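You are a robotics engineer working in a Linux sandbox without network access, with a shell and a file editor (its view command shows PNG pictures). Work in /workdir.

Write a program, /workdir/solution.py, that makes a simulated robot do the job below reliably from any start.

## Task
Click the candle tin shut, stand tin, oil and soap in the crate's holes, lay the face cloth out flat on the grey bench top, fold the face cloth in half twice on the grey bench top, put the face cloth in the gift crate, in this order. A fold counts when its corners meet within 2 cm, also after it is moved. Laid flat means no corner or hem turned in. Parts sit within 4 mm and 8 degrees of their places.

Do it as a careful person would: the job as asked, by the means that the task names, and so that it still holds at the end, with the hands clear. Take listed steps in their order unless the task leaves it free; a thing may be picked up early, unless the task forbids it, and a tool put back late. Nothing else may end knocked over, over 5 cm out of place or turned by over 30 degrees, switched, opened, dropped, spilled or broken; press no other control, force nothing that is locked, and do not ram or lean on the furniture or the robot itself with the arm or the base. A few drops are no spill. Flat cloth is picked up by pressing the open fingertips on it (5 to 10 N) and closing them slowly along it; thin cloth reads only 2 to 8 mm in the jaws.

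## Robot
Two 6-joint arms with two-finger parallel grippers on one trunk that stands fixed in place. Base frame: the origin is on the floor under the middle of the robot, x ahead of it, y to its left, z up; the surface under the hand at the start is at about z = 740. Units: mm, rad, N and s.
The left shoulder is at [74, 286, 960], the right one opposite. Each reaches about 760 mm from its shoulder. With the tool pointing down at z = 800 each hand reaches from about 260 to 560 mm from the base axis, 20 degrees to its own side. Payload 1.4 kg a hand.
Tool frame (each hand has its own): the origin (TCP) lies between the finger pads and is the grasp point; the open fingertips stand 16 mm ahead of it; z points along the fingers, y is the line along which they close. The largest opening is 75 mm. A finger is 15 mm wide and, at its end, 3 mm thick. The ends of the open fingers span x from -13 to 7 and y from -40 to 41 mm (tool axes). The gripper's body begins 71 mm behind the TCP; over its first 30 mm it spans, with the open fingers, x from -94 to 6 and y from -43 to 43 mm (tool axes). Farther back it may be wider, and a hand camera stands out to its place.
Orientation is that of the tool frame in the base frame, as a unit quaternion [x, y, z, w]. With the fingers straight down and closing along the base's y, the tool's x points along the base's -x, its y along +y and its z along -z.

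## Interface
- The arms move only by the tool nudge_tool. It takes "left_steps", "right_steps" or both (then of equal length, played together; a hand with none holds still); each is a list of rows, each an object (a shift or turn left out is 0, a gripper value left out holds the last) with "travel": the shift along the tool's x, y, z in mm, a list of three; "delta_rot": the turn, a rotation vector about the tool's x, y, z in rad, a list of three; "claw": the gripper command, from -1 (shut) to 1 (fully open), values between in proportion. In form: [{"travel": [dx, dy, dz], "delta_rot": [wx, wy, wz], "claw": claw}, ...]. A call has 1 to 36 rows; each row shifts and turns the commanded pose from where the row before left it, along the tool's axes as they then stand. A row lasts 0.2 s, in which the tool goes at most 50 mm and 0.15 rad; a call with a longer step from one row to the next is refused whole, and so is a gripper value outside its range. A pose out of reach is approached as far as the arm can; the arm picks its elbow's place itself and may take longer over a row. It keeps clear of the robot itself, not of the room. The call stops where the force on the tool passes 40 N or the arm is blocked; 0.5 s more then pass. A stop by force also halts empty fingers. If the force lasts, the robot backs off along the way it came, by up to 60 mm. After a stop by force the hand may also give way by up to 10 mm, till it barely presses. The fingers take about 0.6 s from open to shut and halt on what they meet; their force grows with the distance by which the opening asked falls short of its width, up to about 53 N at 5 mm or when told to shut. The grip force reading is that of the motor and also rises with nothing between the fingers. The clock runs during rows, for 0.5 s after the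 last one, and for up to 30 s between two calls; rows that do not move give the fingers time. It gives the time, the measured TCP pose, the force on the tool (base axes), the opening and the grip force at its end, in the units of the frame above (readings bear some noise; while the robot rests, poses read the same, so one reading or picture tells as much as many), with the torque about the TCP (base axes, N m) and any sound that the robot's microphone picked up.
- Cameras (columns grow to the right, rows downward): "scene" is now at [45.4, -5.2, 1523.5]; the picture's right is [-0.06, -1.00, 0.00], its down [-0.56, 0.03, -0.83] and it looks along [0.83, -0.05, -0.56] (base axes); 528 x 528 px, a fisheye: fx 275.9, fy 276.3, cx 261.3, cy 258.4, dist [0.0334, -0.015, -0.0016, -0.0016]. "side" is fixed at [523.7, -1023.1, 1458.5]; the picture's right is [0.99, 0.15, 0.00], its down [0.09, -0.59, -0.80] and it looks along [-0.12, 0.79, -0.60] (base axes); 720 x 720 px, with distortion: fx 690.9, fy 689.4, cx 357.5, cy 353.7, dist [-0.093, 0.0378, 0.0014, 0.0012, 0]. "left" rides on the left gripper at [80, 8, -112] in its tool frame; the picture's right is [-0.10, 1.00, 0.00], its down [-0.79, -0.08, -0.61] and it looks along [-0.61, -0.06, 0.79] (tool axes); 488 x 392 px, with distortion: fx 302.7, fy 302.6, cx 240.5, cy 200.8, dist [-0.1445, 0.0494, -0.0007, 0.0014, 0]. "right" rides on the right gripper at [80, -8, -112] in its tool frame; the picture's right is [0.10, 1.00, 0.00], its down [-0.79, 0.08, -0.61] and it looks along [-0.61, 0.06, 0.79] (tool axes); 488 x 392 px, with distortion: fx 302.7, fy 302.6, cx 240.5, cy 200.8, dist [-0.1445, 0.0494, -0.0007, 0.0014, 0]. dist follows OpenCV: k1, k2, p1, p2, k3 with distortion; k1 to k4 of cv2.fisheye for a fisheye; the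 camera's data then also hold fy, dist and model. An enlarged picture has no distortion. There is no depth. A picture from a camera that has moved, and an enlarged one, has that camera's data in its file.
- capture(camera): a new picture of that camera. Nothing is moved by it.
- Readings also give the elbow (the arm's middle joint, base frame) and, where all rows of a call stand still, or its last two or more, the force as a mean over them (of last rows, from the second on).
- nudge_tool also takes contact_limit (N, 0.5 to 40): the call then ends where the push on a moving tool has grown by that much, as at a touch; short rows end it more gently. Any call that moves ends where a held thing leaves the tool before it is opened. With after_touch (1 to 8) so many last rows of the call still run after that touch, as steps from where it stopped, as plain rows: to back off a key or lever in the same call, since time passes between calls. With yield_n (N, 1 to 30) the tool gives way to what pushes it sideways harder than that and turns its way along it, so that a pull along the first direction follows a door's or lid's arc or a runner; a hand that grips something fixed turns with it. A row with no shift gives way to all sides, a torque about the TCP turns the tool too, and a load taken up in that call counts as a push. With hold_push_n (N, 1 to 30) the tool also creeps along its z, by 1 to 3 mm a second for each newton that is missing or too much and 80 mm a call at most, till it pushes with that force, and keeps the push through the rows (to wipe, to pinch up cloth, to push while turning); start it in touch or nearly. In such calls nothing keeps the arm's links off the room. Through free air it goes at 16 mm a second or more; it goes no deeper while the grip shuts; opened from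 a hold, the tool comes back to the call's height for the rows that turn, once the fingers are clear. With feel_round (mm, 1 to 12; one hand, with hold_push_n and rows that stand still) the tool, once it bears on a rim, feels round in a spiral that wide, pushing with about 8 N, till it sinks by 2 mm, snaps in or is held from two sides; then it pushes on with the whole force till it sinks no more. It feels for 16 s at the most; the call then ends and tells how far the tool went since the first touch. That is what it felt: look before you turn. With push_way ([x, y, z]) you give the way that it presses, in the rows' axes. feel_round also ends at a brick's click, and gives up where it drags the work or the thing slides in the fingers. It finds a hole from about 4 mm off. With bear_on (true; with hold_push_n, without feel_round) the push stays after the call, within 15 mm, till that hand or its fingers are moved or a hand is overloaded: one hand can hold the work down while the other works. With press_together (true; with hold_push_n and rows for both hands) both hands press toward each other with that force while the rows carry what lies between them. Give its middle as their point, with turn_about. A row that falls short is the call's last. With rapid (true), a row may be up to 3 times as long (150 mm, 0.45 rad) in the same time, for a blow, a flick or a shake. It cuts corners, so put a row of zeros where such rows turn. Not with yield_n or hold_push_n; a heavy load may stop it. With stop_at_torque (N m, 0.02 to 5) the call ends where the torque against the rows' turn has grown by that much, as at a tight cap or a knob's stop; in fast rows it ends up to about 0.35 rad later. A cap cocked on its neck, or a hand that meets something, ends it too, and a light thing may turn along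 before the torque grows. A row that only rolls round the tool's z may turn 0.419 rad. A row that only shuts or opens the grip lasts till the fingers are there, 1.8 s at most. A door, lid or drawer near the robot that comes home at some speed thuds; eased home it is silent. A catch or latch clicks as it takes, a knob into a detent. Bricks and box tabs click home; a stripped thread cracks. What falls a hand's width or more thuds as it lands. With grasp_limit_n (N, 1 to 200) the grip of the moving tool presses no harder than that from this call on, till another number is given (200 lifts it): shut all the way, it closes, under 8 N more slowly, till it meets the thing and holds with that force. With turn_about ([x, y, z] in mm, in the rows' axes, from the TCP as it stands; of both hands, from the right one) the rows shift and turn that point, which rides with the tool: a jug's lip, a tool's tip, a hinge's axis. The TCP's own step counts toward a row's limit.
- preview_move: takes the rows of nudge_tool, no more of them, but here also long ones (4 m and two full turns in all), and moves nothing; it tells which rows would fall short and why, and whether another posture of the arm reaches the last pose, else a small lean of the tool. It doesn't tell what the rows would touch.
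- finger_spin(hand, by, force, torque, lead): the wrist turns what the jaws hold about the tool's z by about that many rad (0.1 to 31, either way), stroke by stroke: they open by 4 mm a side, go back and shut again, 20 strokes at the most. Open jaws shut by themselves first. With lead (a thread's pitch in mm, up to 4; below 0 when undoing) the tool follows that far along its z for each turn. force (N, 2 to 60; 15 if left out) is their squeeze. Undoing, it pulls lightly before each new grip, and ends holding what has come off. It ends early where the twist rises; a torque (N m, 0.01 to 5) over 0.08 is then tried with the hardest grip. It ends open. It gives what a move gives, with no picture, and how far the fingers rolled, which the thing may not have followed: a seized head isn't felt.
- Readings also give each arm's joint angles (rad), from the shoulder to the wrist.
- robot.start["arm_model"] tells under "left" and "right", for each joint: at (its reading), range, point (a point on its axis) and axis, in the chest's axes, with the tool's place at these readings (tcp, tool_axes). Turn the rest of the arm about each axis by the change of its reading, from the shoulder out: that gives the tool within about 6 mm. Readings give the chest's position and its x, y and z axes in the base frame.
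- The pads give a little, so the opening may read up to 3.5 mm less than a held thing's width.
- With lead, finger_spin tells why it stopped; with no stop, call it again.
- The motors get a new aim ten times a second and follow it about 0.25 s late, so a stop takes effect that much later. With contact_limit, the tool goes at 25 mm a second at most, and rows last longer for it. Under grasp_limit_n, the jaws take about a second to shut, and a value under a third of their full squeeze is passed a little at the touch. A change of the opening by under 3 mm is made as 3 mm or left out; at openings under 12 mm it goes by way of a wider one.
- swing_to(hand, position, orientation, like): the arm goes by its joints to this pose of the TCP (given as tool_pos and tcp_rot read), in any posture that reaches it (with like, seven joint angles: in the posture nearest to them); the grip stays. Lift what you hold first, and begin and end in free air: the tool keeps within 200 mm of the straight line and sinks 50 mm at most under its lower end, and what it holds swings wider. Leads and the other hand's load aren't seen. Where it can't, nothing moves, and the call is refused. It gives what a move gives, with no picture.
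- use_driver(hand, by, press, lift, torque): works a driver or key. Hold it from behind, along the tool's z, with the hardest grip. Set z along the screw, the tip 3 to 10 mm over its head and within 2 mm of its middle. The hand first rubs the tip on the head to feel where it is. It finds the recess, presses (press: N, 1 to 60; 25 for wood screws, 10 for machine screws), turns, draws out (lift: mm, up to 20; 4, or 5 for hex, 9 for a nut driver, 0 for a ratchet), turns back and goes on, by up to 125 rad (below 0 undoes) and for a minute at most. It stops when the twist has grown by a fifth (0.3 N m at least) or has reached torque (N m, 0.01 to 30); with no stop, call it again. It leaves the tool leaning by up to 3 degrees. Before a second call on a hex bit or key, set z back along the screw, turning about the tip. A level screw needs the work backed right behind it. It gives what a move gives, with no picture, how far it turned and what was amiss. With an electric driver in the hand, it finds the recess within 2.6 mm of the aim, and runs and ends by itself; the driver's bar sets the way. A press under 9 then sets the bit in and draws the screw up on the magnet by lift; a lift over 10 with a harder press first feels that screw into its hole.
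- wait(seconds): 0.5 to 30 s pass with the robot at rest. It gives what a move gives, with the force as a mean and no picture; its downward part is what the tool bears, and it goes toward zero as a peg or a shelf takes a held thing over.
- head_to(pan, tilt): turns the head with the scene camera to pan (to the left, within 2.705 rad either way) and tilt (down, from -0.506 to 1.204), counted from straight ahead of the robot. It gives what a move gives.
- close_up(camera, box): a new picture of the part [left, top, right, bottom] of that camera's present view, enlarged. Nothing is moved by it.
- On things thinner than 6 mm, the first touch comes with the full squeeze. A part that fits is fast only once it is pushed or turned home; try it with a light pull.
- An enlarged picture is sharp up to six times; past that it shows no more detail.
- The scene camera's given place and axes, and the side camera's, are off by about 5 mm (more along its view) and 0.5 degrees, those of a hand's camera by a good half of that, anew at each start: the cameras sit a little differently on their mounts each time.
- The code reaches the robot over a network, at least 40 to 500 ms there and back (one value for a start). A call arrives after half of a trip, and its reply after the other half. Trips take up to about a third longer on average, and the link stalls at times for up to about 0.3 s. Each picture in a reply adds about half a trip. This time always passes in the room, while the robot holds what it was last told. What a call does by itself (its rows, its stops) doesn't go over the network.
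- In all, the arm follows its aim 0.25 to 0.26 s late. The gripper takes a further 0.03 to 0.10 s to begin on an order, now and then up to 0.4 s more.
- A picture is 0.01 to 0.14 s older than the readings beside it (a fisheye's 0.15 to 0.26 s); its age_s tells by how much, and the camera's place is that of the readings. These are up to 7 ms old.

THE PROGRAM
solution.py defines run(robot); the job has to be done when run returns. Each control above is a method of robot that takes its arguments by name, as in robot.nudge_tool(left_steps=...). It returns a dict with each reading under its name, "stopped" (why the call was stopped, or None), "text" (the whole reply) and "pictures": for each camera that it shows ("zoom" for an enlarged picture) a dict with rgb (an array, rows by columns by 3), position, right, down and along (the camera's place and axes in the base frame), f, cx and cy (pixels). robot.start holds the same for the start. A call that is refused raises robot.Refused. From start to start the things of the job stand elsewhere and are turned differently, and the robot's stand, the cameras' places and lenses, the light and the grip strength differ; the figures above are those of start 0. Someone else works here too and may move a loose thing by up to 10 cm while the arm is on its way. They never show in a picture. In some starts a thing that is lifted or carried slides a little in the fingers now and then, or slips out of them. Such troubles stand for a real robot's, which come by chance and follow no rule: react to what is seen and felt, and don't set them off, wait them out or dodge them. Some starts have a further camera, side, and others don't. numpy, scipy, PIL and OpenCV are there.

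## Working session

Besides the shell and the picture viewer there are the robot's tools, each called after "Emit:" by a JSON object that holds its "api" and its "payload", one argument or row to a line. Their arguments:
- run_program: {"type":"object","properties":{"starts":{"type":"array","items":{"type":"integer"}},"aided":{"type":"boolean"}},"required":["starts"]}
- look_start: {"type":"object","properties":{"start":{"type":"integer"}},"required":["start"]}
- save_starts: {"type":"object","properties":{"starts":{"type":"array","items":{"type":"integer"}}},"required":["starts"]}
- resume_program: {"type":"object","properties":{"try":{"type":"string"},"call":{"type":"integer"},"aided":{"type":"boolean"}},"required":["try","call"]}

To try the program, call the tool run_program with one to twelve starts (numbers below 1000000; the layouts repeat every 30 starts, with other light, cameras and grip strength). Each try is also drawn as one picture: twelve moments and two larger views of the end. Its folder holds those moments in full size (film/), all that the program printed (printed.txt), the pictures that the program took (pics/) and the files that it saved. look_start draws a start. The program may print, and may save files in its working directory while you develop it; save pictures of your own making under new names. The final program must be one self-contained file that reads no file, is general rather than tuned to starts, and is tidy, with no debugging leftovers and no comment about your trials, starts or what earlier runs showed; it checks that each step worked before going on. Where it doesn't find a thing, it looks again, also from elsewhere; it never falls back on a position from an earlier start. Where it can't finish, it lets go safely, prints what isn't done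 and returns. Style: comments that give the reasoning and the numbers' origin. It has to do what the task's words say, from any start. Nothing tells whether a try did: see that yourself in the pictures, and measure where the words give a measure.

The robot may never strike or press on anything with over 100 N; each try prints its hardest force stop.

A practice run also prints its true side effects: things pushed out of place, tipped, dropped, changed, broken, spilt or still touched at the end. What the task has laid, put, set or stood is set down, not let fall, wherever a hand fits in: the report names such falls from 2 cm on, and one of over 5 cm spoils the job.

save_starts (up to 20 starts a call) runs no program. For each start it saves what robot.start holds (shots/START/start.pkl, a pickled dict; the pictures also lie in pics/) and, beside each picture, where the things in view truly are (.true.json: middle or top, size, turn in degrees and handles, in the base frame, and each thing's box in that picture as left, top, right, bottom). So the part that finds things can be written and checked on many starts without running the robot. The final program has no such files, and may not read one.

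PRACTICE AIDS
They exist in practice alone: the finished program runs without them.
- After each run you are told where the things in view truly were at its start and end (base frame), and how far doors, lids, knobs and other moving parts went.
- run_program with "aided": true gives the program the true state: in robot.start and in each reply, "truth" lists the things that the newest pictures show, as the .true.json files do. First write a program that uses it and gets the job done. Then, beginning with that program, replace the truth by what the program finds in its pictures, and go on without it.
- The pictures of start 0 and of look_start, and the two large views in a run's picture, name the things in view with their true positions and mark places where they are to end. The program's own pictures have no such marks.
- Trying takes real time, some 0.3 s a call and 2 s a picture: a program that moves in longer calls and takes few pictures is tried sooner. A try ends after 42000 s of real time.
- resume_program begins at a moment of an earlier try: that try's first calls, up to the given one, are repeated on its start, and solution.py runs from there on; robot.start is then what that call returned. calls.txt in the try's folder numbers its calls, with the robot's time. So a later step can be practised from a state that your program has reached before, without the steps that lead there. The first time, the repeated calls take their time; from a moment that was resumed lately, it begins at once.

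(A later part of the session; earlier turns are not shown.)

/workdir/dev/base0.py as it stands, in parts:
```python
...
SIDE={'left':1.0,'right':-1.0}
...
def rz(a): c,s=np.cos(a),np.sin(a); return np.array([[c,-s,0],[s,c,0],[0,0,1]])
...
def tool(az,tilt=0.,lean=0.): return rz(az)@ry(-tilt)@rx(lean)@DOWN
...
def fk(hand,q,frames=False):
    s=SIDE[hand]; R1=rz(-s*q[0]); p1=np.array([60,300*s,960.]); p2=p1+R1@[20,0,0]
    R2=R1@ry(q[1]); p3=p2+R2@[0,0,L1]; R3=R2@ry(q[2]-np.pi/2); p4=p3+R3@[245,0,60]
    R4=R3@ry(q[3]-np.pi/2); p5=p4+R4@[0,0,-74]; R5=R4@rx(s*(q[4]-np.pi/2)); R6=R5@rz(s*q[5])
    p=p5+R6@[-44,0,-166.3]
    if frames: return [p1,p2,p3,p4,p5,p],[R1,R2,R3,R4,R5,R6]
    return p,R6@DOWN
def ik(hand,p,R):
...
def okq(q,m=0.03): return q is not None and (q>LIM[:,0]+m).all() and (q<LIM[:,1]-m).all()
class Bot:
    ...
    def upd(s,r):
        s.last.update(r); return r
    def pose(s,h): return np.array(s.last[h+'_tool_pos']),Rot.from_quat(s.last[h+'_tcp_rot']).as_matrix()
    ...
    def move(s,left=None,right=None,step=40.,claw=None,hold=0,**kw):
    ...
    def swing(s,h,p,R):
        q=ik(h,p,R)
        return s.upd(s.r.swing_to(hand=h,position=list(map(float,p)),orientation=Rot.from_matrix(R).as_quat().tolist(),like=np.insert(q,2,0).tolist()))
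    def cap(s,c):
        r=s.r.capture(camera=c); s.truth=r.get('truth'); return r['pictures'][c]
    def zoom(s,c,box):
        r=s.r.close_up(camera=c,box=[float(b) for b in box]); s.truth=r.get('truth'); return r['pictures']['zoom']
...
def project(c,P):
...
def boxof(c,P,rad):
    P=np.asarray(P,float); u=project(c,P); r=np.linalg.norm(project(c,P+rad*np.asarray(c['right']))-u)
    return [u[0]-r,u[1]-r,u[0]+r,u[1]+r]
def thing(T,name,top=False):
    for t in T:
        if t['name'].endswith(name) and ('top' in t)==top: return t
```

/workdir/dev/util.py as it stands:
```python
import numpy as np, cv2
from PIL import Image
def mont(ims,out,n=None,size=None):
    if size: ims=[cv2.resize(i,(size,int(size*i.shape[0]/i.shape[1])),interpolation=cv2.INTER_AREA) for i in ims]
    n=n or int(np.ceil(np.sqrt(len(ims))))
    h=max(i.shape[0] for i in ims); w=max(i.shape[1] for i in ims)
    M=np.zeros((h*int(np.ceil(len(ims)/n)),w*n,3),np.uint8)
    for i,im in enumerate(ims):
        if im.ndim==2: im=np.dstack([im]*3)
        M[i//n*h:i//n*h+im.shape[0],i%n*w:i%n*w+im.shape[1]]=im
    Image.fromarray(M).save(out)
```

```bash
cd /workdir; cat > dev/fit2.py <<'E'
exec(open('dev/base0.py').read())
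from scipy.optimize import least_squares
np.set_printoptions(precision=2)
out=pickle.load(open('dev/cal.pkl','rb'))
def grav(h,q):
    P,R=fk(h,q,True); s=SIDE[h]
    ms=[(1.0,(P[1]+P[2])/2,2),(0.9,(P[2]+P[3])/2,3),(0.45,P[3]+R[3]@[30,0,-50],4),(0.4,P[4]+R[4]@[0,0,-20],5),(0.55,P[4]+R[5]@[0,0,-80],6)]
    ax=[np.array([0,0,-s]),R[0][:,1],R[0][:,1],R[0][:,1],s*R[3][:,0],s*R[4][:,2]]; pt=[P[0],P[1],P[2],P[3],P[4],P[4]]
    return np.array([sum(ax[j]@np.cross(c-pt[j],[0,0,-9.81*m])/1000 for m,c,k in ms if k>j) for j in range(6)])
for mode in ['base','sep','sep+base','sep+grav','toolrot','toolrot+base+grav']:
  for s,rows in out.items():
    def res(v):
        R_=[];prev=None
        for q,p,R,pt,Rt,e,n in rows:
            q=ik('right',p,R); g=grav('right',q); dq=np.radians(v[:6])
            if 'grav' in mode: dq=dq+np.radians(v[15:21])*g
            p2,R2=fk('right',q+dq)
            if 'sep' in mode: R2=fk('right',q+dq+np.radians(np.r_[0,0,0,v[24:27]]))[1]
            if 'toolrot' in mode: R2=R2@Rot.from_rotvec(np.radians(v[24:27])).as_matrix()
            if 'base' in mode: p2=p2+v[21:24]
            Rm=Rot.from_rotvec(np.radians(v[9:12])).as_matrix(); cam=np.array([80,-8,-112.])
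            p2=p2+R2@(cam+v[6:9]-Rm@cam); R2=R2@Rm
            Z=rz(np.radians(v[14])); c=np.array([540,-350,0]); p2=Z@(p2-c)+c+[v[12],v[13],0]; R2=Z@R2
            R_.append(np.r_[p2-pt,np.degrees(Rot.from_matrix(R2@Rt.T).as_rotvec())*4])
        return np.r_[np.ravel(R_),v[:6]/3*.3,v[6:9]/2*.3,v[9:12]/.3*.3,v[12:14]/.1*.3,v[14]/.3*.3,v[15:]*.03]
    r=least_squares(res,np.zeros(27),loss='soft_l1'); e=res(r.x)[:6*len(rows)].reshape(-1,6); v=r.x
    print(mode,s,'rms',np.sqrt((e**2).mean(0))/[1,1,1,4,4,4],'\n   off',v[:6],'cam',v[6:12],'crate',v[12:15],'\n   g',v[15:21],'x',v[21:])
E
python3 dev/fit2.py
```

```text
base 3 rms [0.27 0.6  0.69 0.1  0.13 0.12] 
   off [-0.9   0.18  0.3  -0.34 -2.23  1.62] cam [ 2.92  3.24 -3.89 -0.25 -0.05 -0.14] crate [-0. -0. -0.] 
   g [ 0.  0. -0. -0.  0. -0.] x [-0.4  -0.69  2.24  0.    0.    0.  ]
base 7 rms [0.56 1.61 1.07 0.1  0.19 0.13] 
   off [-0.43  0.11  0.21  3.69 -0.75  0.82] cam [-0.01 -2.07  0.1   0.09 -0.04  0.1 ] crate [ 0.    0.   -0.02] 
   g [ 0.  0. -0.  0.  0.  0.] x [15.5   1.05 -1.27  0.    0.    0.  ]
base 20 rms [0.25 0.66 0.44 0.09 0.08 0.12] 
   off [-0.67 -0.24  0.64  1.53 -1.08 -4.04] cam [-3.58  0.81 -0.16 -0.15 -0.09 -0.07] crate [ 0.    0.   -0.04] 
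   g [ 0. -0.  0. -0.  0. -0.] x [ 9.    3.63 -0.06  0.    0.    0.  ]
sep 3 rms [0.27 0.62 0.51 0.1  0.13 0.12] 
   off [-1.21  0.13  0.05 -0.01 -2.81  3.86] cam [ 2.68  1.66 -4.68 -0.32 -0.04 -0.06] crate [-0.  -0.   0.2] 
   g [-0.  0. -0.  0.  0.  0.] x [ 0.    0.   -0.   -0.03  0.61 -2.41]
sep 7 rms [0.89 1.64 1.73 0.1  0.18 0.13] 
   off [ 0.08 -1.99  2.01 -1.2  -0.23  4.12] cam [ 0.59 -4.74  9.89  0.12 -0.04  0.12] crate [ 0.34 -0.02 -0.51] 
   g [ 0.  0.  0. -0.  0. -0.] x [-0.   -0.    0.    5.2  -0.55 -3.3 ]
sep 20 rms [0.36 0.74 0.95 0.09 0.08 0.13] 
   off [-0.07 -1.26  1.46 -0.92 -0.97 -1.08] cam [-3.27 -1.4   5.4  -0.15 -0.09  0.05] crate [ 0.16 -0.01 -0.66] 
   g [-0.  0.  0.  0.  0.  0.] x [-0.    0.   -0.    2.64 -0.13 -3.1 ]
sep+base 3 rms [0.29 0.6  0.48 0.1  0.13 0.12] 
   off [-1.03  0.19  0.32 -0.37 -2.82  3.71] cam [ 3.01  1.77 -3.82 -0.32 -0.04 -0.06] crate [-0. -0.  0.] 
   g [ 0. -0. -0.  0.  0. -0.] x [-0.45 -1.59  2.41  0.    0.62 -2.26]
sep+base 7 rms [0.5  1.59 0.94 0.09 0.19 0.13] 
   off [-0.33  0.41 -0.09  4.27 -0.28 -1.64] cam [-0.1  -0.25 -0.9   0.14 -0.04  0.01] crate [ 0.    0.   -0.03] 
   g [ 0. -0. -0.  0.  0.  0.] x [16.86  1.57 -1.49 -0.58 -0.5   2.65]
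sep+base 20 rms [0.25 0.64 0.4  0.09 0.07 0.12] 
   off [-0.64  0.11  0.36  2.12 -0.99 -1.52] cam [-3.66 -0.93 -1.33 -0.13 -0.09  0.04] crate [ 0.    0.   -0.04] 
   g [ 0. -0. -0.  0.  0.  0.] x [10.6   3.47  0.27 -0.67 -0.1  -2.59]
sep+grav 3 rms [0.25 0.58 0.42 0.09 0.1  0.13] 
   off [-1.2  -0.07  1.23 -0.23 -2.78  3.34] cam [ 2.87  1.99 -4.29 -0.31 -0.   -0.07] crate [-0.01 -0.    0.17] 
   g [-0.    0.02 -0.24  0.45 -0.3   0.  ] x [-0.    0.   -0.    0.03  0.57 -1.89]
sep+grav 7 rms [0.72 1.6  1.55 0.09 0.21 0.12] 
   off [ 0.02 -1.24  0.62 -0.54 -0.35  4.08] cam [ 0.47 -4.74 10.07  0.1  -0.1   0.12] crate [ 0.3  -0.02 -0.51] 
   g [ 0.   -0.02  0.09  0.64  0.19  0.  ] x [ 0.   -0.    0.    4.56 -0.43 -3.3 ]
sep+grav 20 rms [0.31 0.72 0.81 0.09 0.1  0.12] 
   off [-0.04 -0.78  2.48 -0.81 -0.87 -0.88] cam [-3.36 -1.56  5.33 -0.14 -0.1   0.05] crate [ 0.14 -0.01 -0.69] 
   g [-0.   -0.03 -0.27  0.43  0.04 -0.  ] x [ 0.    0.   -0.    2.39 -0.23 -3.3 ]
toolrot 3 rms [0.24 0.62 0.71 0.1  0.13 0.12] 
   off [-0.98  0.09  0.08 -0.03 -2.23  3.48] cam [ 2.59  2.2  -4.74 -0.11 -0.01 -0.08] crate [-0.01  0.    0.09] 
   g [-0.  0. -0.  0.  0. -0.] x [-0.   -0.   -0.   -0.14 -0.04 -1.91]
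toolrot 7 rms [0.79 1.59 1.15 0.1  0.19 0.13] 
   off [-0.27  0.56 -0.33  3.74 -0.75 -1.2 ] cam [-0.35 -0.79  1.17  0.04  0.02  0.03] crate [12.61 -0.03 -0.23] 
   g [-0.  0. -0. -0. -0. -0.] x [-0.    0.   -0.    0.04 -0.03  2.06]
toolrot 20 rms [0.45 0.72 0.69 0.1  0.07 0.13] 
   off [-0.21  0.24 -0.03  1.67 -1.08 -1.28] cam [-4.16 -0.77  0.34  0.03 -0.15  0.03] crate [ 5.53 -0.03 -0.52] 
   g [ 0. -0. -0. -0.  0. -0.] x [ 0.   -0.    0.   -0.19  0.09 -2.87]
toolrot+base+grav 3 rms [0.24 0.58 0.55 0.1  0.11 0.13] 
   off [-0.91  0.03  2.09 -0.24 -2.24  3.45] cam [ 2.82  2.19 -4.37 -0.1  -0.   -0.08] crate [-0. -0. -0.] 
   g [ 0.    0.   -0.41  0.56 -0.3   0.  ] x [-0.09 -0.63 -0.14 -0.15 -0.01 -1.9 ]
toolrot+base+grav 7 rms [0.47 1.59 1.02 0.1  0.18 0.11] 
   off [-0.45  0.16 -0.67  3.62 -0.74 -1.17] cam [-0.11 -0.78  1.43  0.04  0.04  0.03] crate [ 0.    0.   -0.02] 
   g [0.   0.01 0.13 0.44 0.56 0.  ] x [14.87  1.24 -0.06  0.05 -0.19  2.05]
toolrot+base+grav 20 rms [0.25 0.65 0.39 0.09 0.08 0.12] 
   off [-0.67 -0.44  1.57  1.52 -1.07 -1.35] cam [-3.45 -0.79 -0.02  0.03 -0.14  0.03] crate [ 0.    0.   -0.04] 
   g [-0.    0.01 -0.18  0.28  0.26 -0.  ] x [ 9.51  3.61 -0.68 -0.19  0.   -2.78]
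```

```bash
cd /workdir; cat > dev/e2.py <<'E'
def run(robot):
    b=Bot(robot); T=robot.start['truth']; D=[]; sd=robot.start['pictures']['side']
    b.swing('left',[150,560,980],tool(1.2,0.2))
    p=np.array([400,-300,900.]); v=p+[0,0,60]-sd['position']; v/=np.linalg.norm(v); h=np.cross(v,[0,0,1]); h/=np.linalg.norm(h); dn=np.cross(v,h)
    if dn[2]>0: dn=-dn
    for R in (np.array([np.cross(v,dn),v,dn]).T, np.array([-v,np.cross(dn,-v),dn]).T):
        if okq(ik('right',p,R)):
            b.swing('right',p,R); b.upd(robot.wait(seconds=.5)); D.append((b.pose('right'),b.zoom('side',boxof(sd,p-R[:,2]*100,190))))
            b.move(right=(p,R),claw=-1,hold=4); D.append((b.pose('right'),b.zoom('side',boxof(sd,p-R[:,2]*40,90)))); D.append((b.pose('right'),b.cap('right')));  b.move(right=(p,R),claw=1,hold=4)
    pickle.dump(D,open('e2.pkl','wb'))
    b.swing('right',[250,-450,980],tool(-.5,0.2))
    b.upd(robot.head_to(pan=0,tilt=1.0)); sc=b.cap('scene')
    def look(tag,c=None):
        cl=thing(b.truth or T,'cloth'); c=np.array(cl['centre']) if c is None else c
        b.zoom('scene',boxof(sc,c,270)); b.zoom('side',boxof(sd,c,270)); cl=thing(b.truth,'cloth')
        print(tag,cl['own_corners'],cl['lies_open'],b.pose('right')[0],b.last['right_grip_width'],b.last['right_force']); return cl
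    cl=look('start'); C=np.array(cl['own_corners'],float); m=np.array(cl['centre']); k=np.argmax(np.linalg.norm(C-m,axis=1))
    d=(m-C[k])*[1,1,0]; d/=np.linalg.norm(d); g=C[k]+d*25; az=np.arctan2(d[1],d[0]); R=tool(az)
    if not okq(ik('right',g+[0,0,100],R)): R=tool(az-np.pi/2)
    b.swing('right',g+[0,0,100],R); b.move(right=(g+[0,0,35],R),claw=0,hold=2)
    b.move(right=(g+[0,0,-5],R),step=4,contact_limit=5); print('touch',b.pose('right')[0],b.last['right_force'])
    b.cap('right')
    r=b.upd(robot.nudge_tool(right_steps=[{}]*4+[{'claw':c} for c in np.linspace(-.1,-1,10)]+[{}]*2,hold_push_n=7)); print('pinch',b.pose('right')[0],r['right_force'],r['right_grip_width'],r['right_finger_force'],r['stopped'])
    b.cap('right'); b.zoom('side',boxof(sd,g,70))
    b.move(right=(g+[0,0,80],R),step=20); b.cap('right'); look('lifted')
    R2=tool(0.8,1.0); b.move(right=(np.array([450,0,1000.]),tool(0.8,0.4)),step=25); b.move(right=(np.array([450,0,1220.]),R2),step=25,hold=6); look('hang',np.array([450,0,1000.]))
    b.move(right=(np.array([450,150,1200.]),R2),step=25,hold=3)
    b.move(right=(np.array([430,20,950.]),tool(0.8,.4)),step=20)
    b.move(right=(np.array([400,-170,775.]),tool(0.8,.2)),step=20); b.move(right=(np.array([400,-175,765.]),tool(0.8,.2)),claw=0,hold=4)
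    b.move(right=(np.array([380,-200,900.]),tool(0.6,.2)));b.swing('right',[250,-450,980],tool(-.5,0.2)); look('laid')
E
cat dev/base0.py dev/e2.py > solution.py
```

```text
(no output)
```

Emit:
{"api": "run_program", "payload": {
  "starts": [3,14,5],
  "aided": true
}}

```text
start 3: the program crashed; ended at 26 s after 21 calls; force stops 0; side effects: face cloth is still touched; picture: runs/005_start3/film.png
truly, at the start (base frame, mm): gift crate middle [523.0, -332.0, 760.0], turned 133.0 degrees; copper candle tin middle [259.0, -358.0, 765.0], turned -14.0 degrees; bath oil bottle middle [231.0, -285.0, 778.0], turned 8.0 degrees; soap cube middle [276.0, -484.0, 757.0], turned -59.0 degrees; copper tin lid middle [298.0, -268.0, 746.0], turned -83.0 degrees; face cloth middle [462.0, 2.0, 765.0], its own corners [[470.0, 77.0, 743.0], [416.0, -7.0, 743.0], [492.0, -147.0, 743.0], [484.0, 78.0, 743.0]], 28% lying open; gift crate top [549.0, -360.0, 745.0], turned 133.0 degrees
truly, at the end (base frame, mm): gift crate middle [523.0, -332.0, 760.0], turned 133.0 degrees; copper candle tin middle [259.0, -358.0, 765.0], turned -14.0 degrees; bath oil bottle middle [231.0, -285.0, 778.0], turned 8.0 degrees; soap cube middle [276.0, -484.0, 757.0], turned -59.0 degrees; copper tin lid middle [298.0, -268.0, 746.0], turned -83.0 degrees; face cloth middle [471.0, 24.0, 1040.0], its own corners [[488.0, 82.0, 847.0], [428.0, 65.0, 987.0], [440.0, -1.0, 1183.0], [459.0, -71.0, 976.0]], 15% lying open; grey bench top top [473.0, 0.0, 740.0], turned -90.0 degrees; gift crate top [549.0, -360.0, 745.0], turned 133.0 degrees
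start [[470.0, 77.0, 743.0], [416.0, -7.0, 743.0], [492.0, -147.0, 743.0], [484.0, 78.0, 743.0]] 0.28 [ 249.2 -450.4  980. ] 75.0 [1.2, -1.4, 0.6]
   stop None {'left_mean force': [0.45, 0.65, -0.12], 'right_mean force': [0.23, -0.12, 0.51]}
   stop stopped in row 7 (right hand): the force on the tool changed by as much as was asked; the commanded pose now lies on the row's line, as far along as the tool got {'stopped in row 7 (right hand)': "the force on the tool changed by as much as was asked; the commanded pose now lies on the row's line, as far along as the tool got"}
touch [ 486.4 -123.   762.6] [-0.3, 1.3, 3.1]
pinch [ 493.4 -122.8  760.4] [-0.2, 0.4, 8.9] 3.7 54.4 None
lifted [[470.0, 77.0, 743.0], [416.0, -7.0, 743.0], [486.0, -147.0, 805.0], [484.0, 78.0, 743.0]] 0.26 [ 484.  -124.4  815.7] 3.5 [0.4, 0.7, -1.4]
   stop None {'right hand out of reach, approached as far as the arm can': "row 9 (row 9: the arm can't take that pose from this posture; short by 13.0 mm and 0.035 rad)"}
Traceback (most recent call last):
  File "solution.py", line 110, in run
    R2=tool(0.8,1.0); b.move(right=(np.array([450,0,1000.]),tool(0.8,0.4)),step=25); b.move(right=(np.array([450,0,1220.]),R2),step=25,hold=6); look('hang',np.array([450,0,1000.]))
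                                                                                                                                                ~~~~^^^^^^^^^^^^^^^^^^^^^^^^^^^^^^^^
  File "solution.py", line 99, in look
    b.zoom('scene',boxof(sc,c,270)); b.zoom('side',boxof(sd,c,270)); cl=thing(b.truth,'cloth')
                                     ~~~~~~^^^^^^^^^^^^^^^^^^^^^^^^
  File "solution.py", line 66, in zoom
    r=s.r.close_up(camera=c,box=[float(b) for b in box]); s.truth=r.get('truth'); return r['pictures']['zoom']
Refused: -10.168417509551205 is not a number from 0 to 720

start 14: the program ran to its end; ended at 59 s after 43 calls; force stops 0; side effects: none; picture: runs/005_start14/film.png
truly, at the start (base frame, mm): gift crate middle [546.0, -365.0, 760.0], turned 52.0 degrees; copper candle tin middle [310.0, -464.0, 765.0], turned 99.0 degrees; bath oil bottle middle [235.0, -594.0, 778.0], turned 110.0 degrees; soap cube middle [306.0, -574.0, 757.0], turned -134.0 degrees; copper tin lid middle [318.0, -333.0, 746.0], turned -77.0 degrees; face cloth middle [452.0, -7.0, 765.0], its own corners [[478.0, 68.0, 743.0], [410.0, -12.0, 743.0], [465.0, -144.0, 743.0], [528.0, 73.0, 744.0]], 28% lying open; grey bench top top [473.0, -100.0, 740.0], turned -90.0 degrees; gift crate top [523.0, -395.0, 745.0], turned 52.0 degrees
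truly, at the end (base frame, mm): gift crate middle [546.0, -365.0, 760.0], turned 52.0 degrees; copper candle tin middle [310.0, -464.0, 765.0], turned 99.0 degrees; bath oil bottle middle [235.0, -594.0, 778.0], turned 110.0 degrees; soap cube middle [306.0, -574.0, 757.0], turned -134.0 degrees; copper tin lid middle [318.0, -333.0, 746.0], turned -77.0 degrees; face cloth middle [468.0, -5.0, 756.0], its own corners [[516.0, 33.0, 742.0], [422.0, -19.0, 743.0], [397.0, -191.0, 743.0], [443.0, -13.0, 743.0]], 35% lying open; grey bench top top [473.0, -100.0, 740.0], turned -90.0 degrees; gift crate top [523.0, -395.0, 745.0], turned 52.0 degrees
   stop None {'left_mean force': [0.51, 1.14, 0.19], 'right_mean force': [-0.65, -0.34, -0.32]}
   stop None {'left_mean force': [0.27, 0.85, 0.04], 'right_mean force': [1.65, 0.79, -0.7]}
   stop None {'left_mean force': [0.07, 0.61, 0.19], 'right_mean force': [0.84, 0.64, -0.43]}
   stop None {'left_mean force': [0.19, 0.81, 0.01], 'right_mean force': [-0.14, 0.01, 0.46]}
start [[478.0, 68.0, 743.0], [410.0, -12.0, 743.0], [465.0, -144.0, 743.0], [528.0, 73.0, 744.0]] 0.28 [ 250.2 -451.1  979.9] 74.4 [0.0, -0.2, 0.6]
   stop None {'left_mean force': [0.39, 0.54, 0.08], 'right_mean force': [-0.48, -0.12, 0.62]}
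   stop stopped in row 8 (right hand): the force on the tool changed by as much as was asked; the commanded pose now lies on the row's line, as far along as the tool got {'stopped in row 8 (right hand)': "the force on the tool changed by as much as was asked; the commanded pose now lies on the row's line, as far along as the tool got"}
touch [ 462.3 -120.   759.9] [-1.6, -0.8, 2.1]
pinch [ 470.  -119.8  757.6] [-0.5, -0.1, 8.1] 4.0 43.7 None
lifted [[478.0, 68.0, 743.0], [410.0, -12.0, 743.0], [461.0, -146.0, 806.0], [528.0, 73.0, 745.0]] 0.27 [ 458.2 -120.   817.1] 4.0 [0.5, 1.6, -0.9]
   stop None {'right hand out of reach, approached as far as the arm can': "row 9 (row 9: the arm can't take that pose from this posture; short by 22.0 mm and 0.052 rad)"}
hang [[531.0, 28.0, 831.0], [446.0, -40.0, 973.0], [444.0, -2.0, 1164.0], [454.0, 5.0, 942.0]] 0.11 [ 450.1    1.4 1196.3] 4.0 [-1.5, 0.5, -1.0]
   stop None {'right hand out of reach, approached as far as the arm can': "row 1 (row 1: the arm can't take that pose from this posture; short by 20.0 mm and 0.0 rad)"}
   stop None {'left_mean force': [-0.12, 0.14, -0.13], 'right_mean force': [0.37, 0.26, 0.6]}
laid [[516.0, 33.0, 742.0], [422.0, -19.0, 743.0], [397.0, -191.0, 743.0], [443.0, -13.0, 743.0]] 0.35 [ 250.6 -450.4  979.9] 37.8 [-0.8, 1.8, -1.4]

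start 5: the program ran to its end; ended at 52 s after 29 calls; force stops 0; side effects: none; picture: runs/005_start5/film.png
truly, at the start (base frame, mm): gift crate middle [512.0, -389.0, 760.0], turned 166.0 degrees; copper candle tin middle [266.0, -237.0, 765.0], turned -133.0 degrees; bath oil bottle middle [288.0, -379.0, 778.0], turned 140.0 degrees; soap cube middle [295.0, -464.0, 757.0], turned 15.0 degrees; copper tin lid middle [222.0, -451.0, 746.0], turned 88.0 degrees; face cloth middle [299.0, -28.0, 764.0], its own corners [[359.0, 14.0, 743.0], [258.0, 0.0, 743.0], [212.0, -147.0, 743.0], [393.0, 6.0, 743.0]], 29% lying open; grey bench top top [423.0, -100.0, 740.0], turned -90.0 degrees; gift crate top [549.0, -398.0, 745.0], turned 166.0 degrees
truly, at the end (base frame, mm): gift crate middle [512.0, -389.0, 760.0], turned 166.0 degrees; copper candle tin middle [266.0, -237.0, 765.0], turned -133.0 degrees; bath oil bottle middle [288.0, -379.0, 778.0], turned 140.0 degrees; soap cube middle [295.0, -464.0, 757.0], turned 15.0 degrees; copper tin lid middle [222.0, -451.0, 746.0], turned 88.0 degrees; face cloth middle [464.0, -22.0, 759.0], its own corners [[514.0, 71.0, 743.0], [406.0, -89.0, 743.0], [397.0, -195.0, 743.0], [439.0, -47.0, 742.0]], 32% lying open; grey bench top top [423.0, -100.0, 740.0], turned -90.0 degrees; gift crate top [549.0, -398.0, 745.0], turned 166.0 degrees
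start [[359.0, 14.0, 743.0], [258.0, 0.0, 743.0], [212.0, -147.0, 743.0], [393.0, 6.0, 743.0]] 0.29 [ 249.3 -450.1  980.1] 75.0 [-1.3, -0.4, 0.2]
   stop None {'left_mean force': [-0.17, 0.79, 0.31], 'right_mean force': [0.15, 0.03, 0.5]}
   stop stopped in row 7 (right hand): the force on the tool changed by as much as was asked; the commanded pose now lies on the row's line, as far along as the tool got {'stopped in row 7 (right hand)': "the force on the tool changed by as much as was asked; the commanded pose now lies on the row's line, as far along as the tool got"}
touch [ 226.3 -126.2  759.6] [1.8, 0.8, 2.0]
pinch [ 231.1 -131.   758.4] [3.0, 1.3, 8.5] 4.2 37.0 None
lifted [[360.0, 14.0, 743.0], [258.0, 0.0, 743.0], [209.0, -140.0, 810.0], [393.0, 6.0, 743.0]] 0.26 [ 227.  -124.1  821.4] 4.2 [0.5, 0.8, -1.0]
   stop None {'right hand out of reach, approached as far as the arm can': "row 9 (row 9: the arm can't take that pose from this posture; short by 24.0 mm and 0.07 rad)"}
hang [[519.0, 54.0, 835.0], [406.0, 59.0, 980.0], [437.0, -1.0, 1172.0], [461.0, -28.0, 947.0]] 0.14 [ 448.5   -0.1 1198.1] 4.2 [-0.5, -0.3, -1.0]
   stop None {'right hand out of reach, approached as far as the arm can': "row 1 (row 1: the arm can't take that pose from this posture; short by 19.0 mm and 0.0 rad)"}
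   stop None {'left_mean force': [-0.2, 0.04, 0.06], 'right_mean force': [-1.49, -0.35, 0.71]}
laid [[514.0, 71.0, 743.0], [406.0, -89.0, 743.0], [397.0, -195.0, 743.0], [439.0, -47.0, 742.0]] 0.32 [ 251.2 -451.3  979.7] 37.2 [-0.7, 0.0, -0.4]
```

```bash
cd /workdir; ls runs/005_start14/pics/*.png | tr '\n' ' '; python3 - <<'E'
import sys,glob
sys.path.insert(0,'dev')
from util import *
fs=sorted(glob.glob('runs/005_start14/pics/*.png'))[-12:]+sorted(glob.glob('runs/005_start5/pics/*.png'))[-4:]
mont([np.array(Image.open(f))[...,:3] for f in fs],'dev/m1.png',4,440)
E
```

```text
runs/005_start14/pics/000_left.png runs/005_start14/pics/000_right.png runs/005_start14/pics/000_scene.png runs/005_start14/pics/000_side.png runs/005_start14/pics/005_zoom.png runs/005_start14/pics/007_zoom.png runs/005_start14/pics/008_right.png runs/005_start14/pics/013_zoom.png runs/005_start14/pics/015_zoom.png runs/005_start14/pics/016_right.png runs/005_start14/pics/021_scene.png runs/005_start14/pics/022_zoom.png runs/005_start14/pics/023_zoom.png runs/005_start14/pics/028_right.png runs/005_start14/pics/031_right.png runs/005_start14/pics/032_zoom.png runs/005_start14/pics/034_right.png runs/005_start14/pics/035_zoom.png runs/005_start14/pics/036_zoom.png runs/005_start14/pics/040_zoom.png runs/005_start14/pics/041_zoom.png runs/005_start14/pics/050_zoom.png runs/005_start14/pics/051_zoom.png 
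```

View /workdir/dev/m1.png

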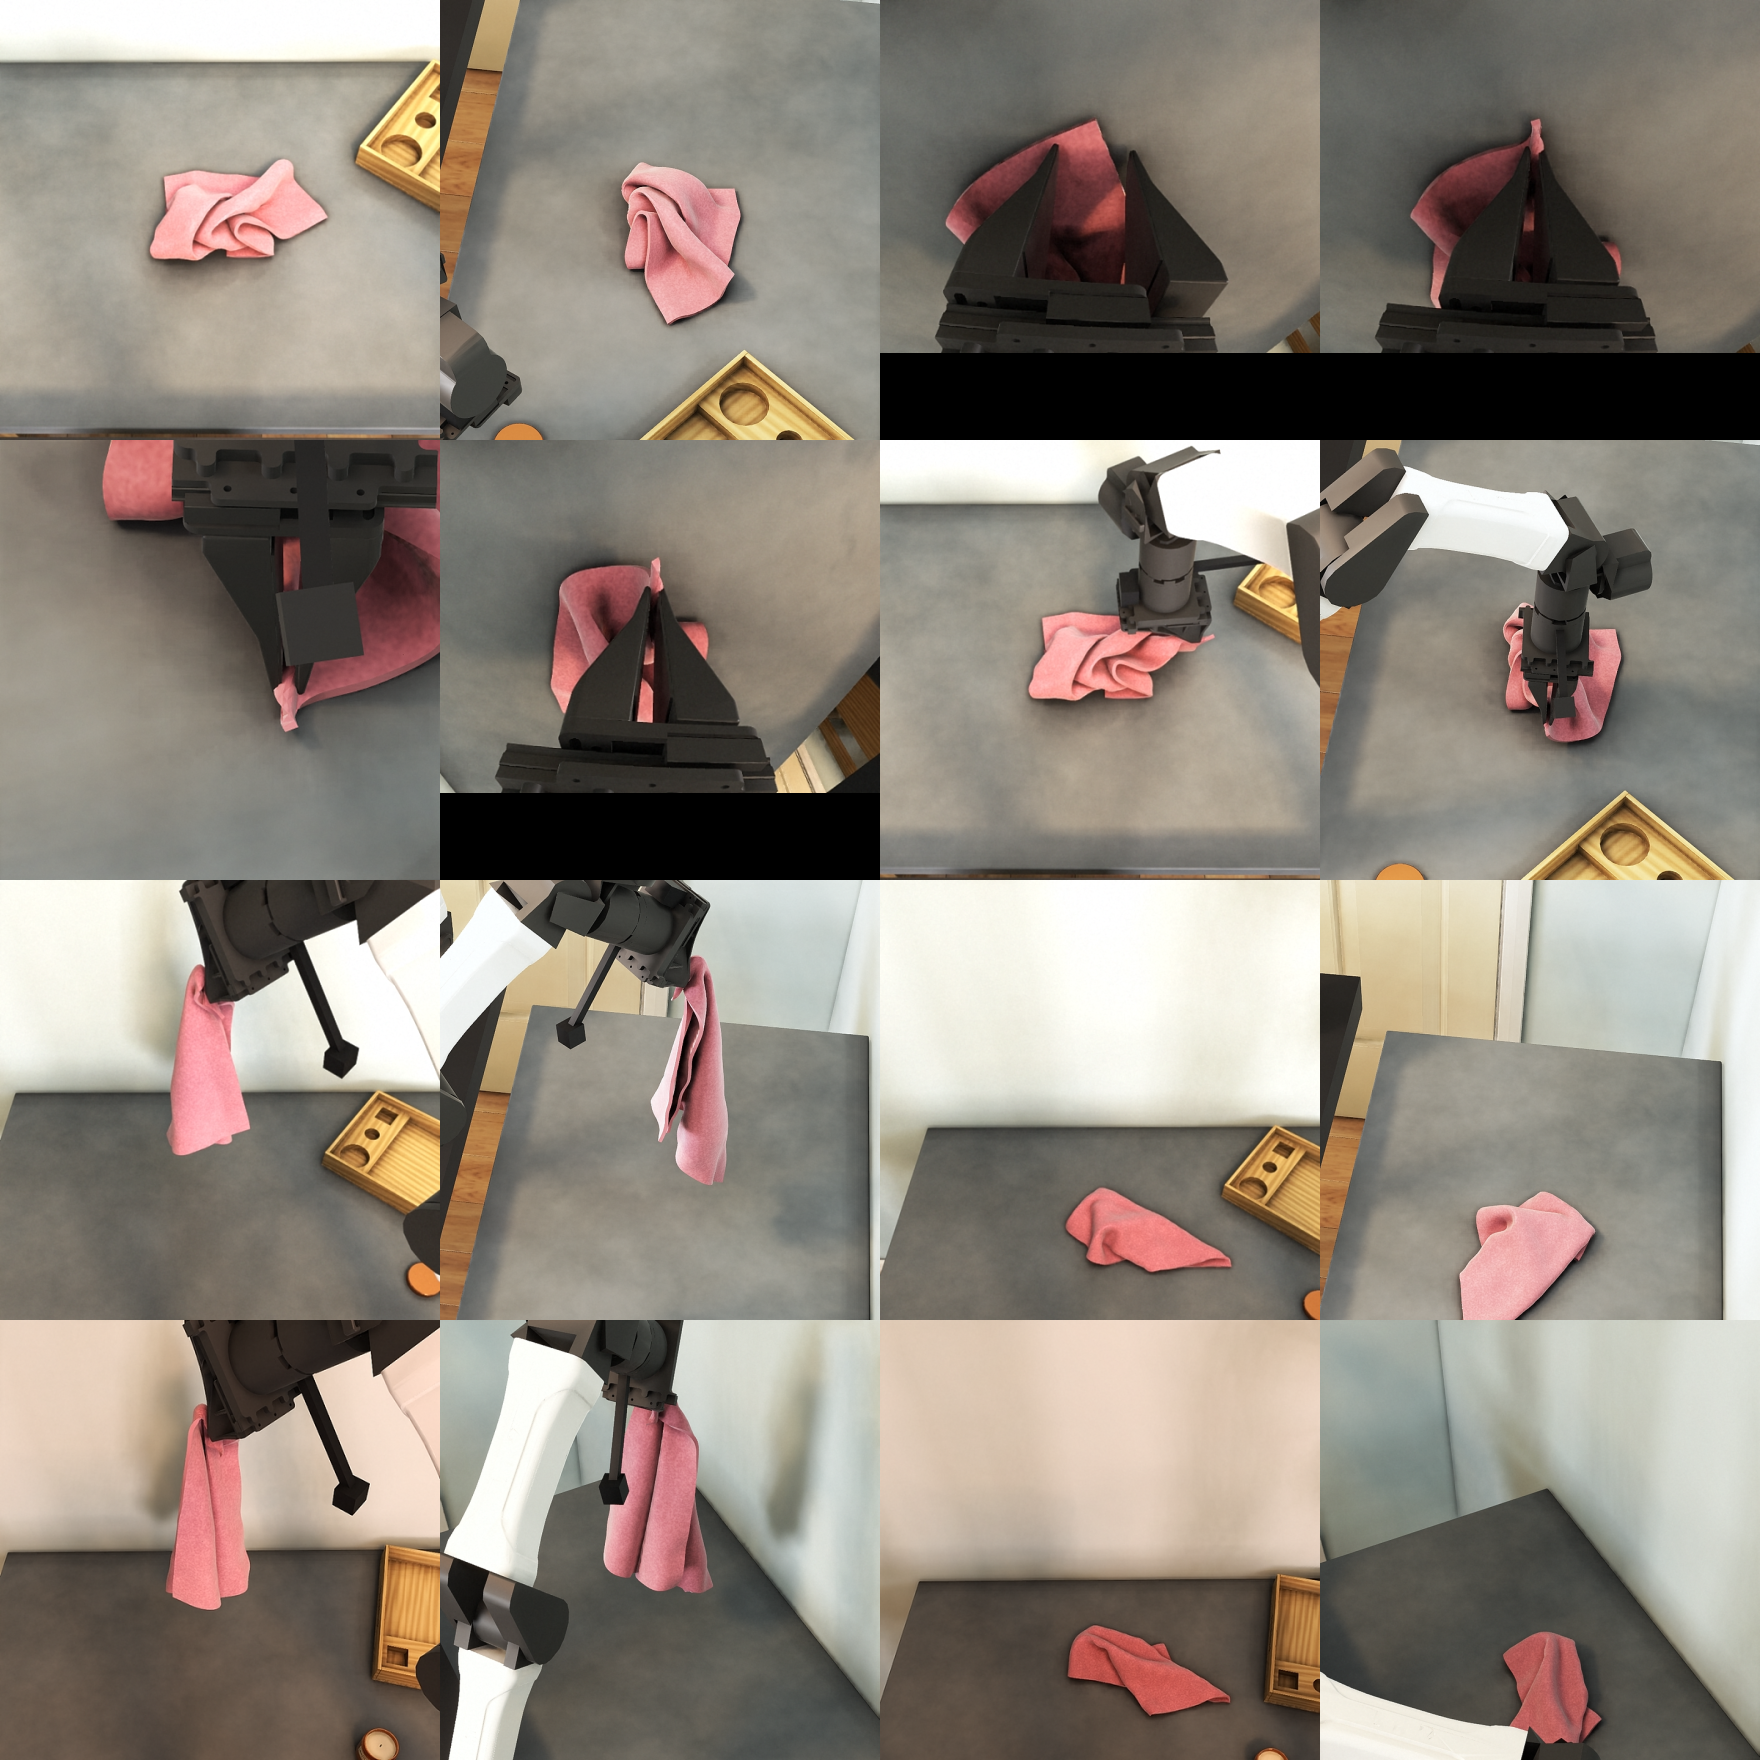

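```bash
cd /workdir; python3 - <<'E'
exec(open('dev/base0.py').read())
import sys; sys.path.insert(0,'dev')
from util import *
D=pickle.load(open('runs/005_start14/e2.pkl','rb'))
ims=[]
for k in (0,3,1,4):
    (p,R),c=D[k]; im=np.clip((c['rgb']/255.)**0.55*255,0,255).astype(np.uint8).copy()
    a=0 if k<3 else 1
    st=50 if k in(0,3) else 20
    for i in range(-300,301,st):
        for P in ([(i,-300),(i,100)],[(-300,i),(300,i)]):
            Q=np.zeros((2,3)); Q[:,a]=[P[0][0],P[1][0]]; Q[:,2]=[P[0][1],P[1][1]]
            u=project(c,Q@R.T+p); cv2.line(im,tuple(u[0].astype(int).tolist()),tuple(u[1].astype(int).tolist()),(255,0,0) if i==0 else (0,255,255),1)
    ims.append(im)
mont(ims,'dev/m1.png',2)
E
```

```text
(no output)
```

View /workdir/dev/m1.png

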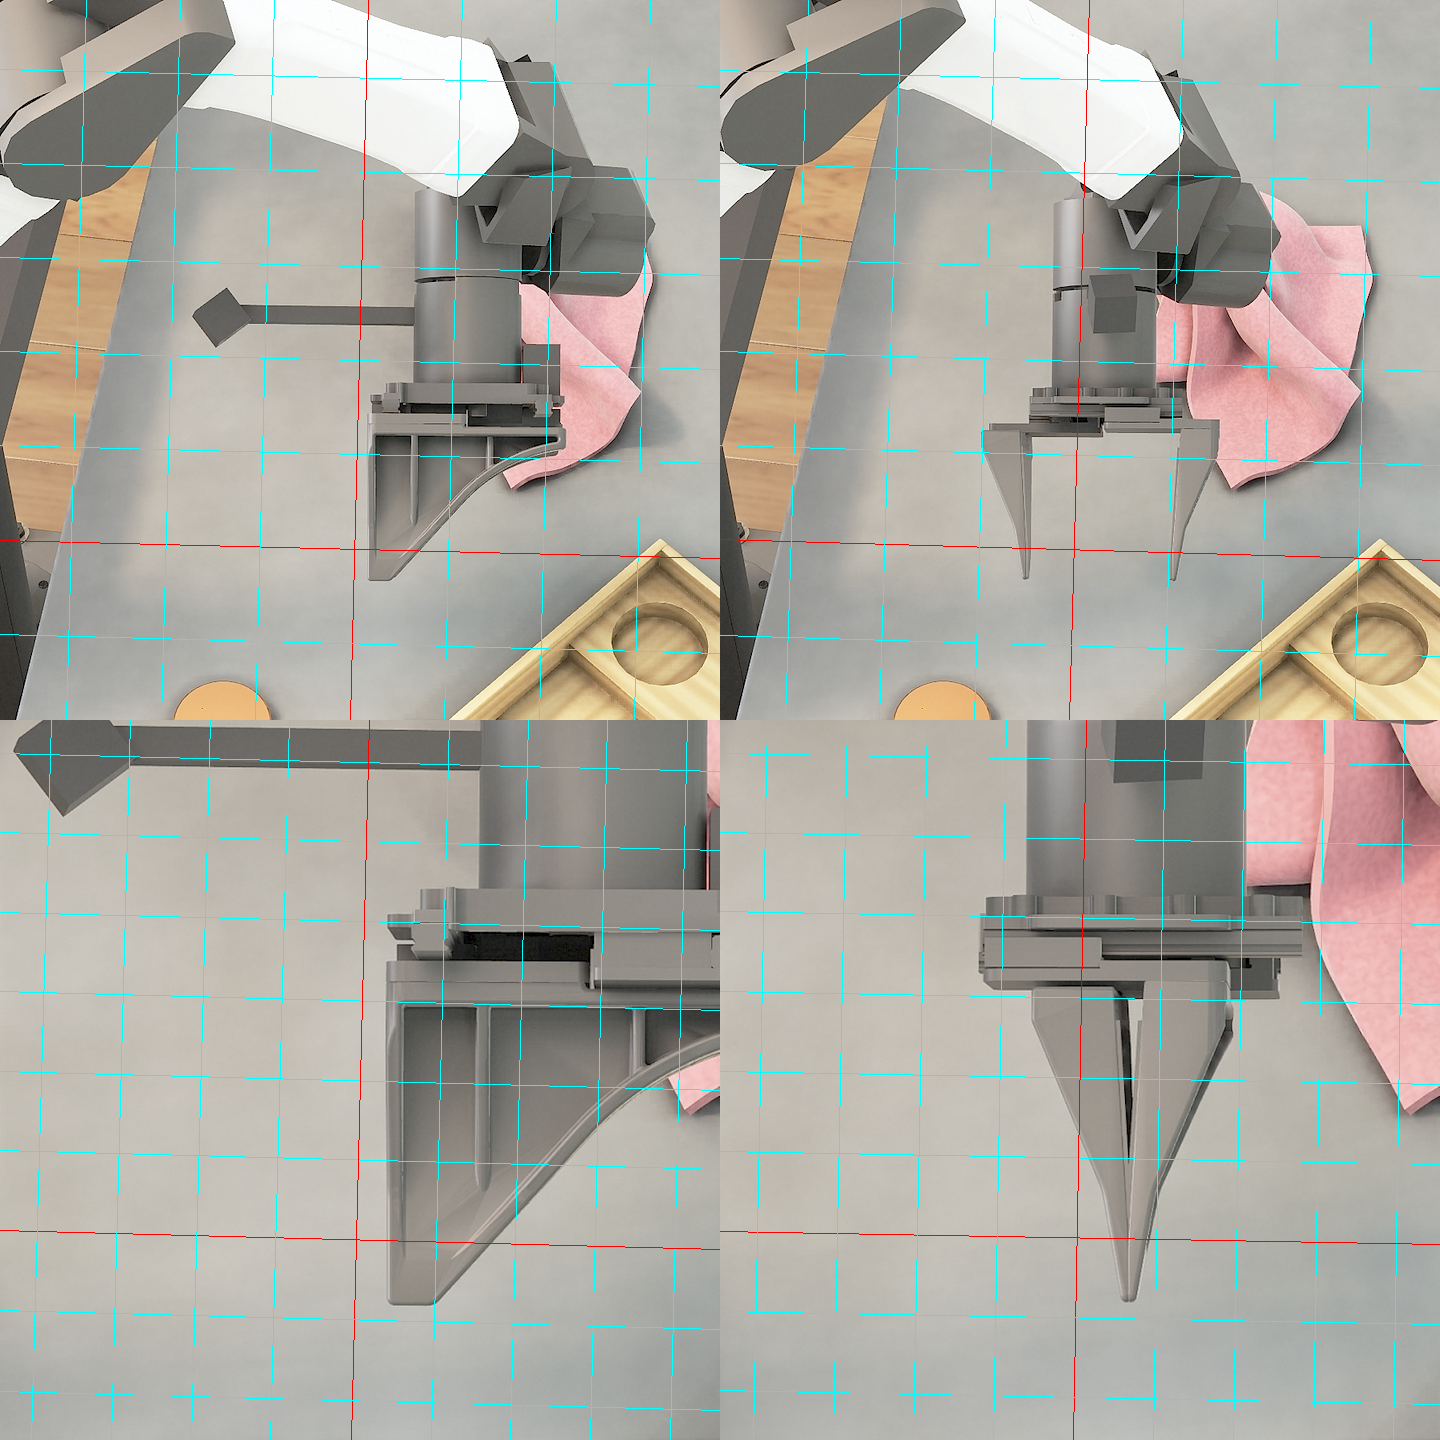

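```bash
cd /workdir; python3 - <<'E'
exec(open('dev/base0.py').read())
import sys; sys.path.insert(0,'dev')
from util import *
ims=[]
for s,z,ext,gr in((9,919,600,100),(9,0,1600,200),(8,0,1600,200),(8,740,1000,200)):
    c=pickle.load(open(f'shots/{s}/start.pkl','rb'))['pictures']['scene']
    g=np.linspace(ext,-ext,640); X,Y=np.meshgrid(g,g,indexing='ij'); u=project(c,np.stack([X,Y,X*0+z],-1)).astype(np.float32)
    im=cv2.remap(c['rgb'],u[...,0],u[...,1],cv2.INTER_LINEAR); im=((im/255.)**.7*255).astype(np.uint8)
    for v in range(-ext,ext+1,gr):
        k=int((ext-v)/2/ext*639); col=(255,0,0) if v==0 else (0,255,255); im[k,::3]=col; im[::3,k]=col
    ims.append(im)
mont(ims,'dev/m1.png',2)
E
python3 -m pip list 2>/dev/null | head -30; which gcc g++ cc
```

```text
which: no gcc in (/usr/local/sbin:/usr/local/bin:/usr/sbin:/usr/bin:/sbin:/bin)
which: no g++ in (/usr/local/sbin:/usr/local/bin:/usr/sbin:/usr/bin:/sbin:/bin)
which: no cc in (/usr/local/sbin:/usr/local/bin:/usr/sbin:/usr/bin:/sbin:/bin)
```

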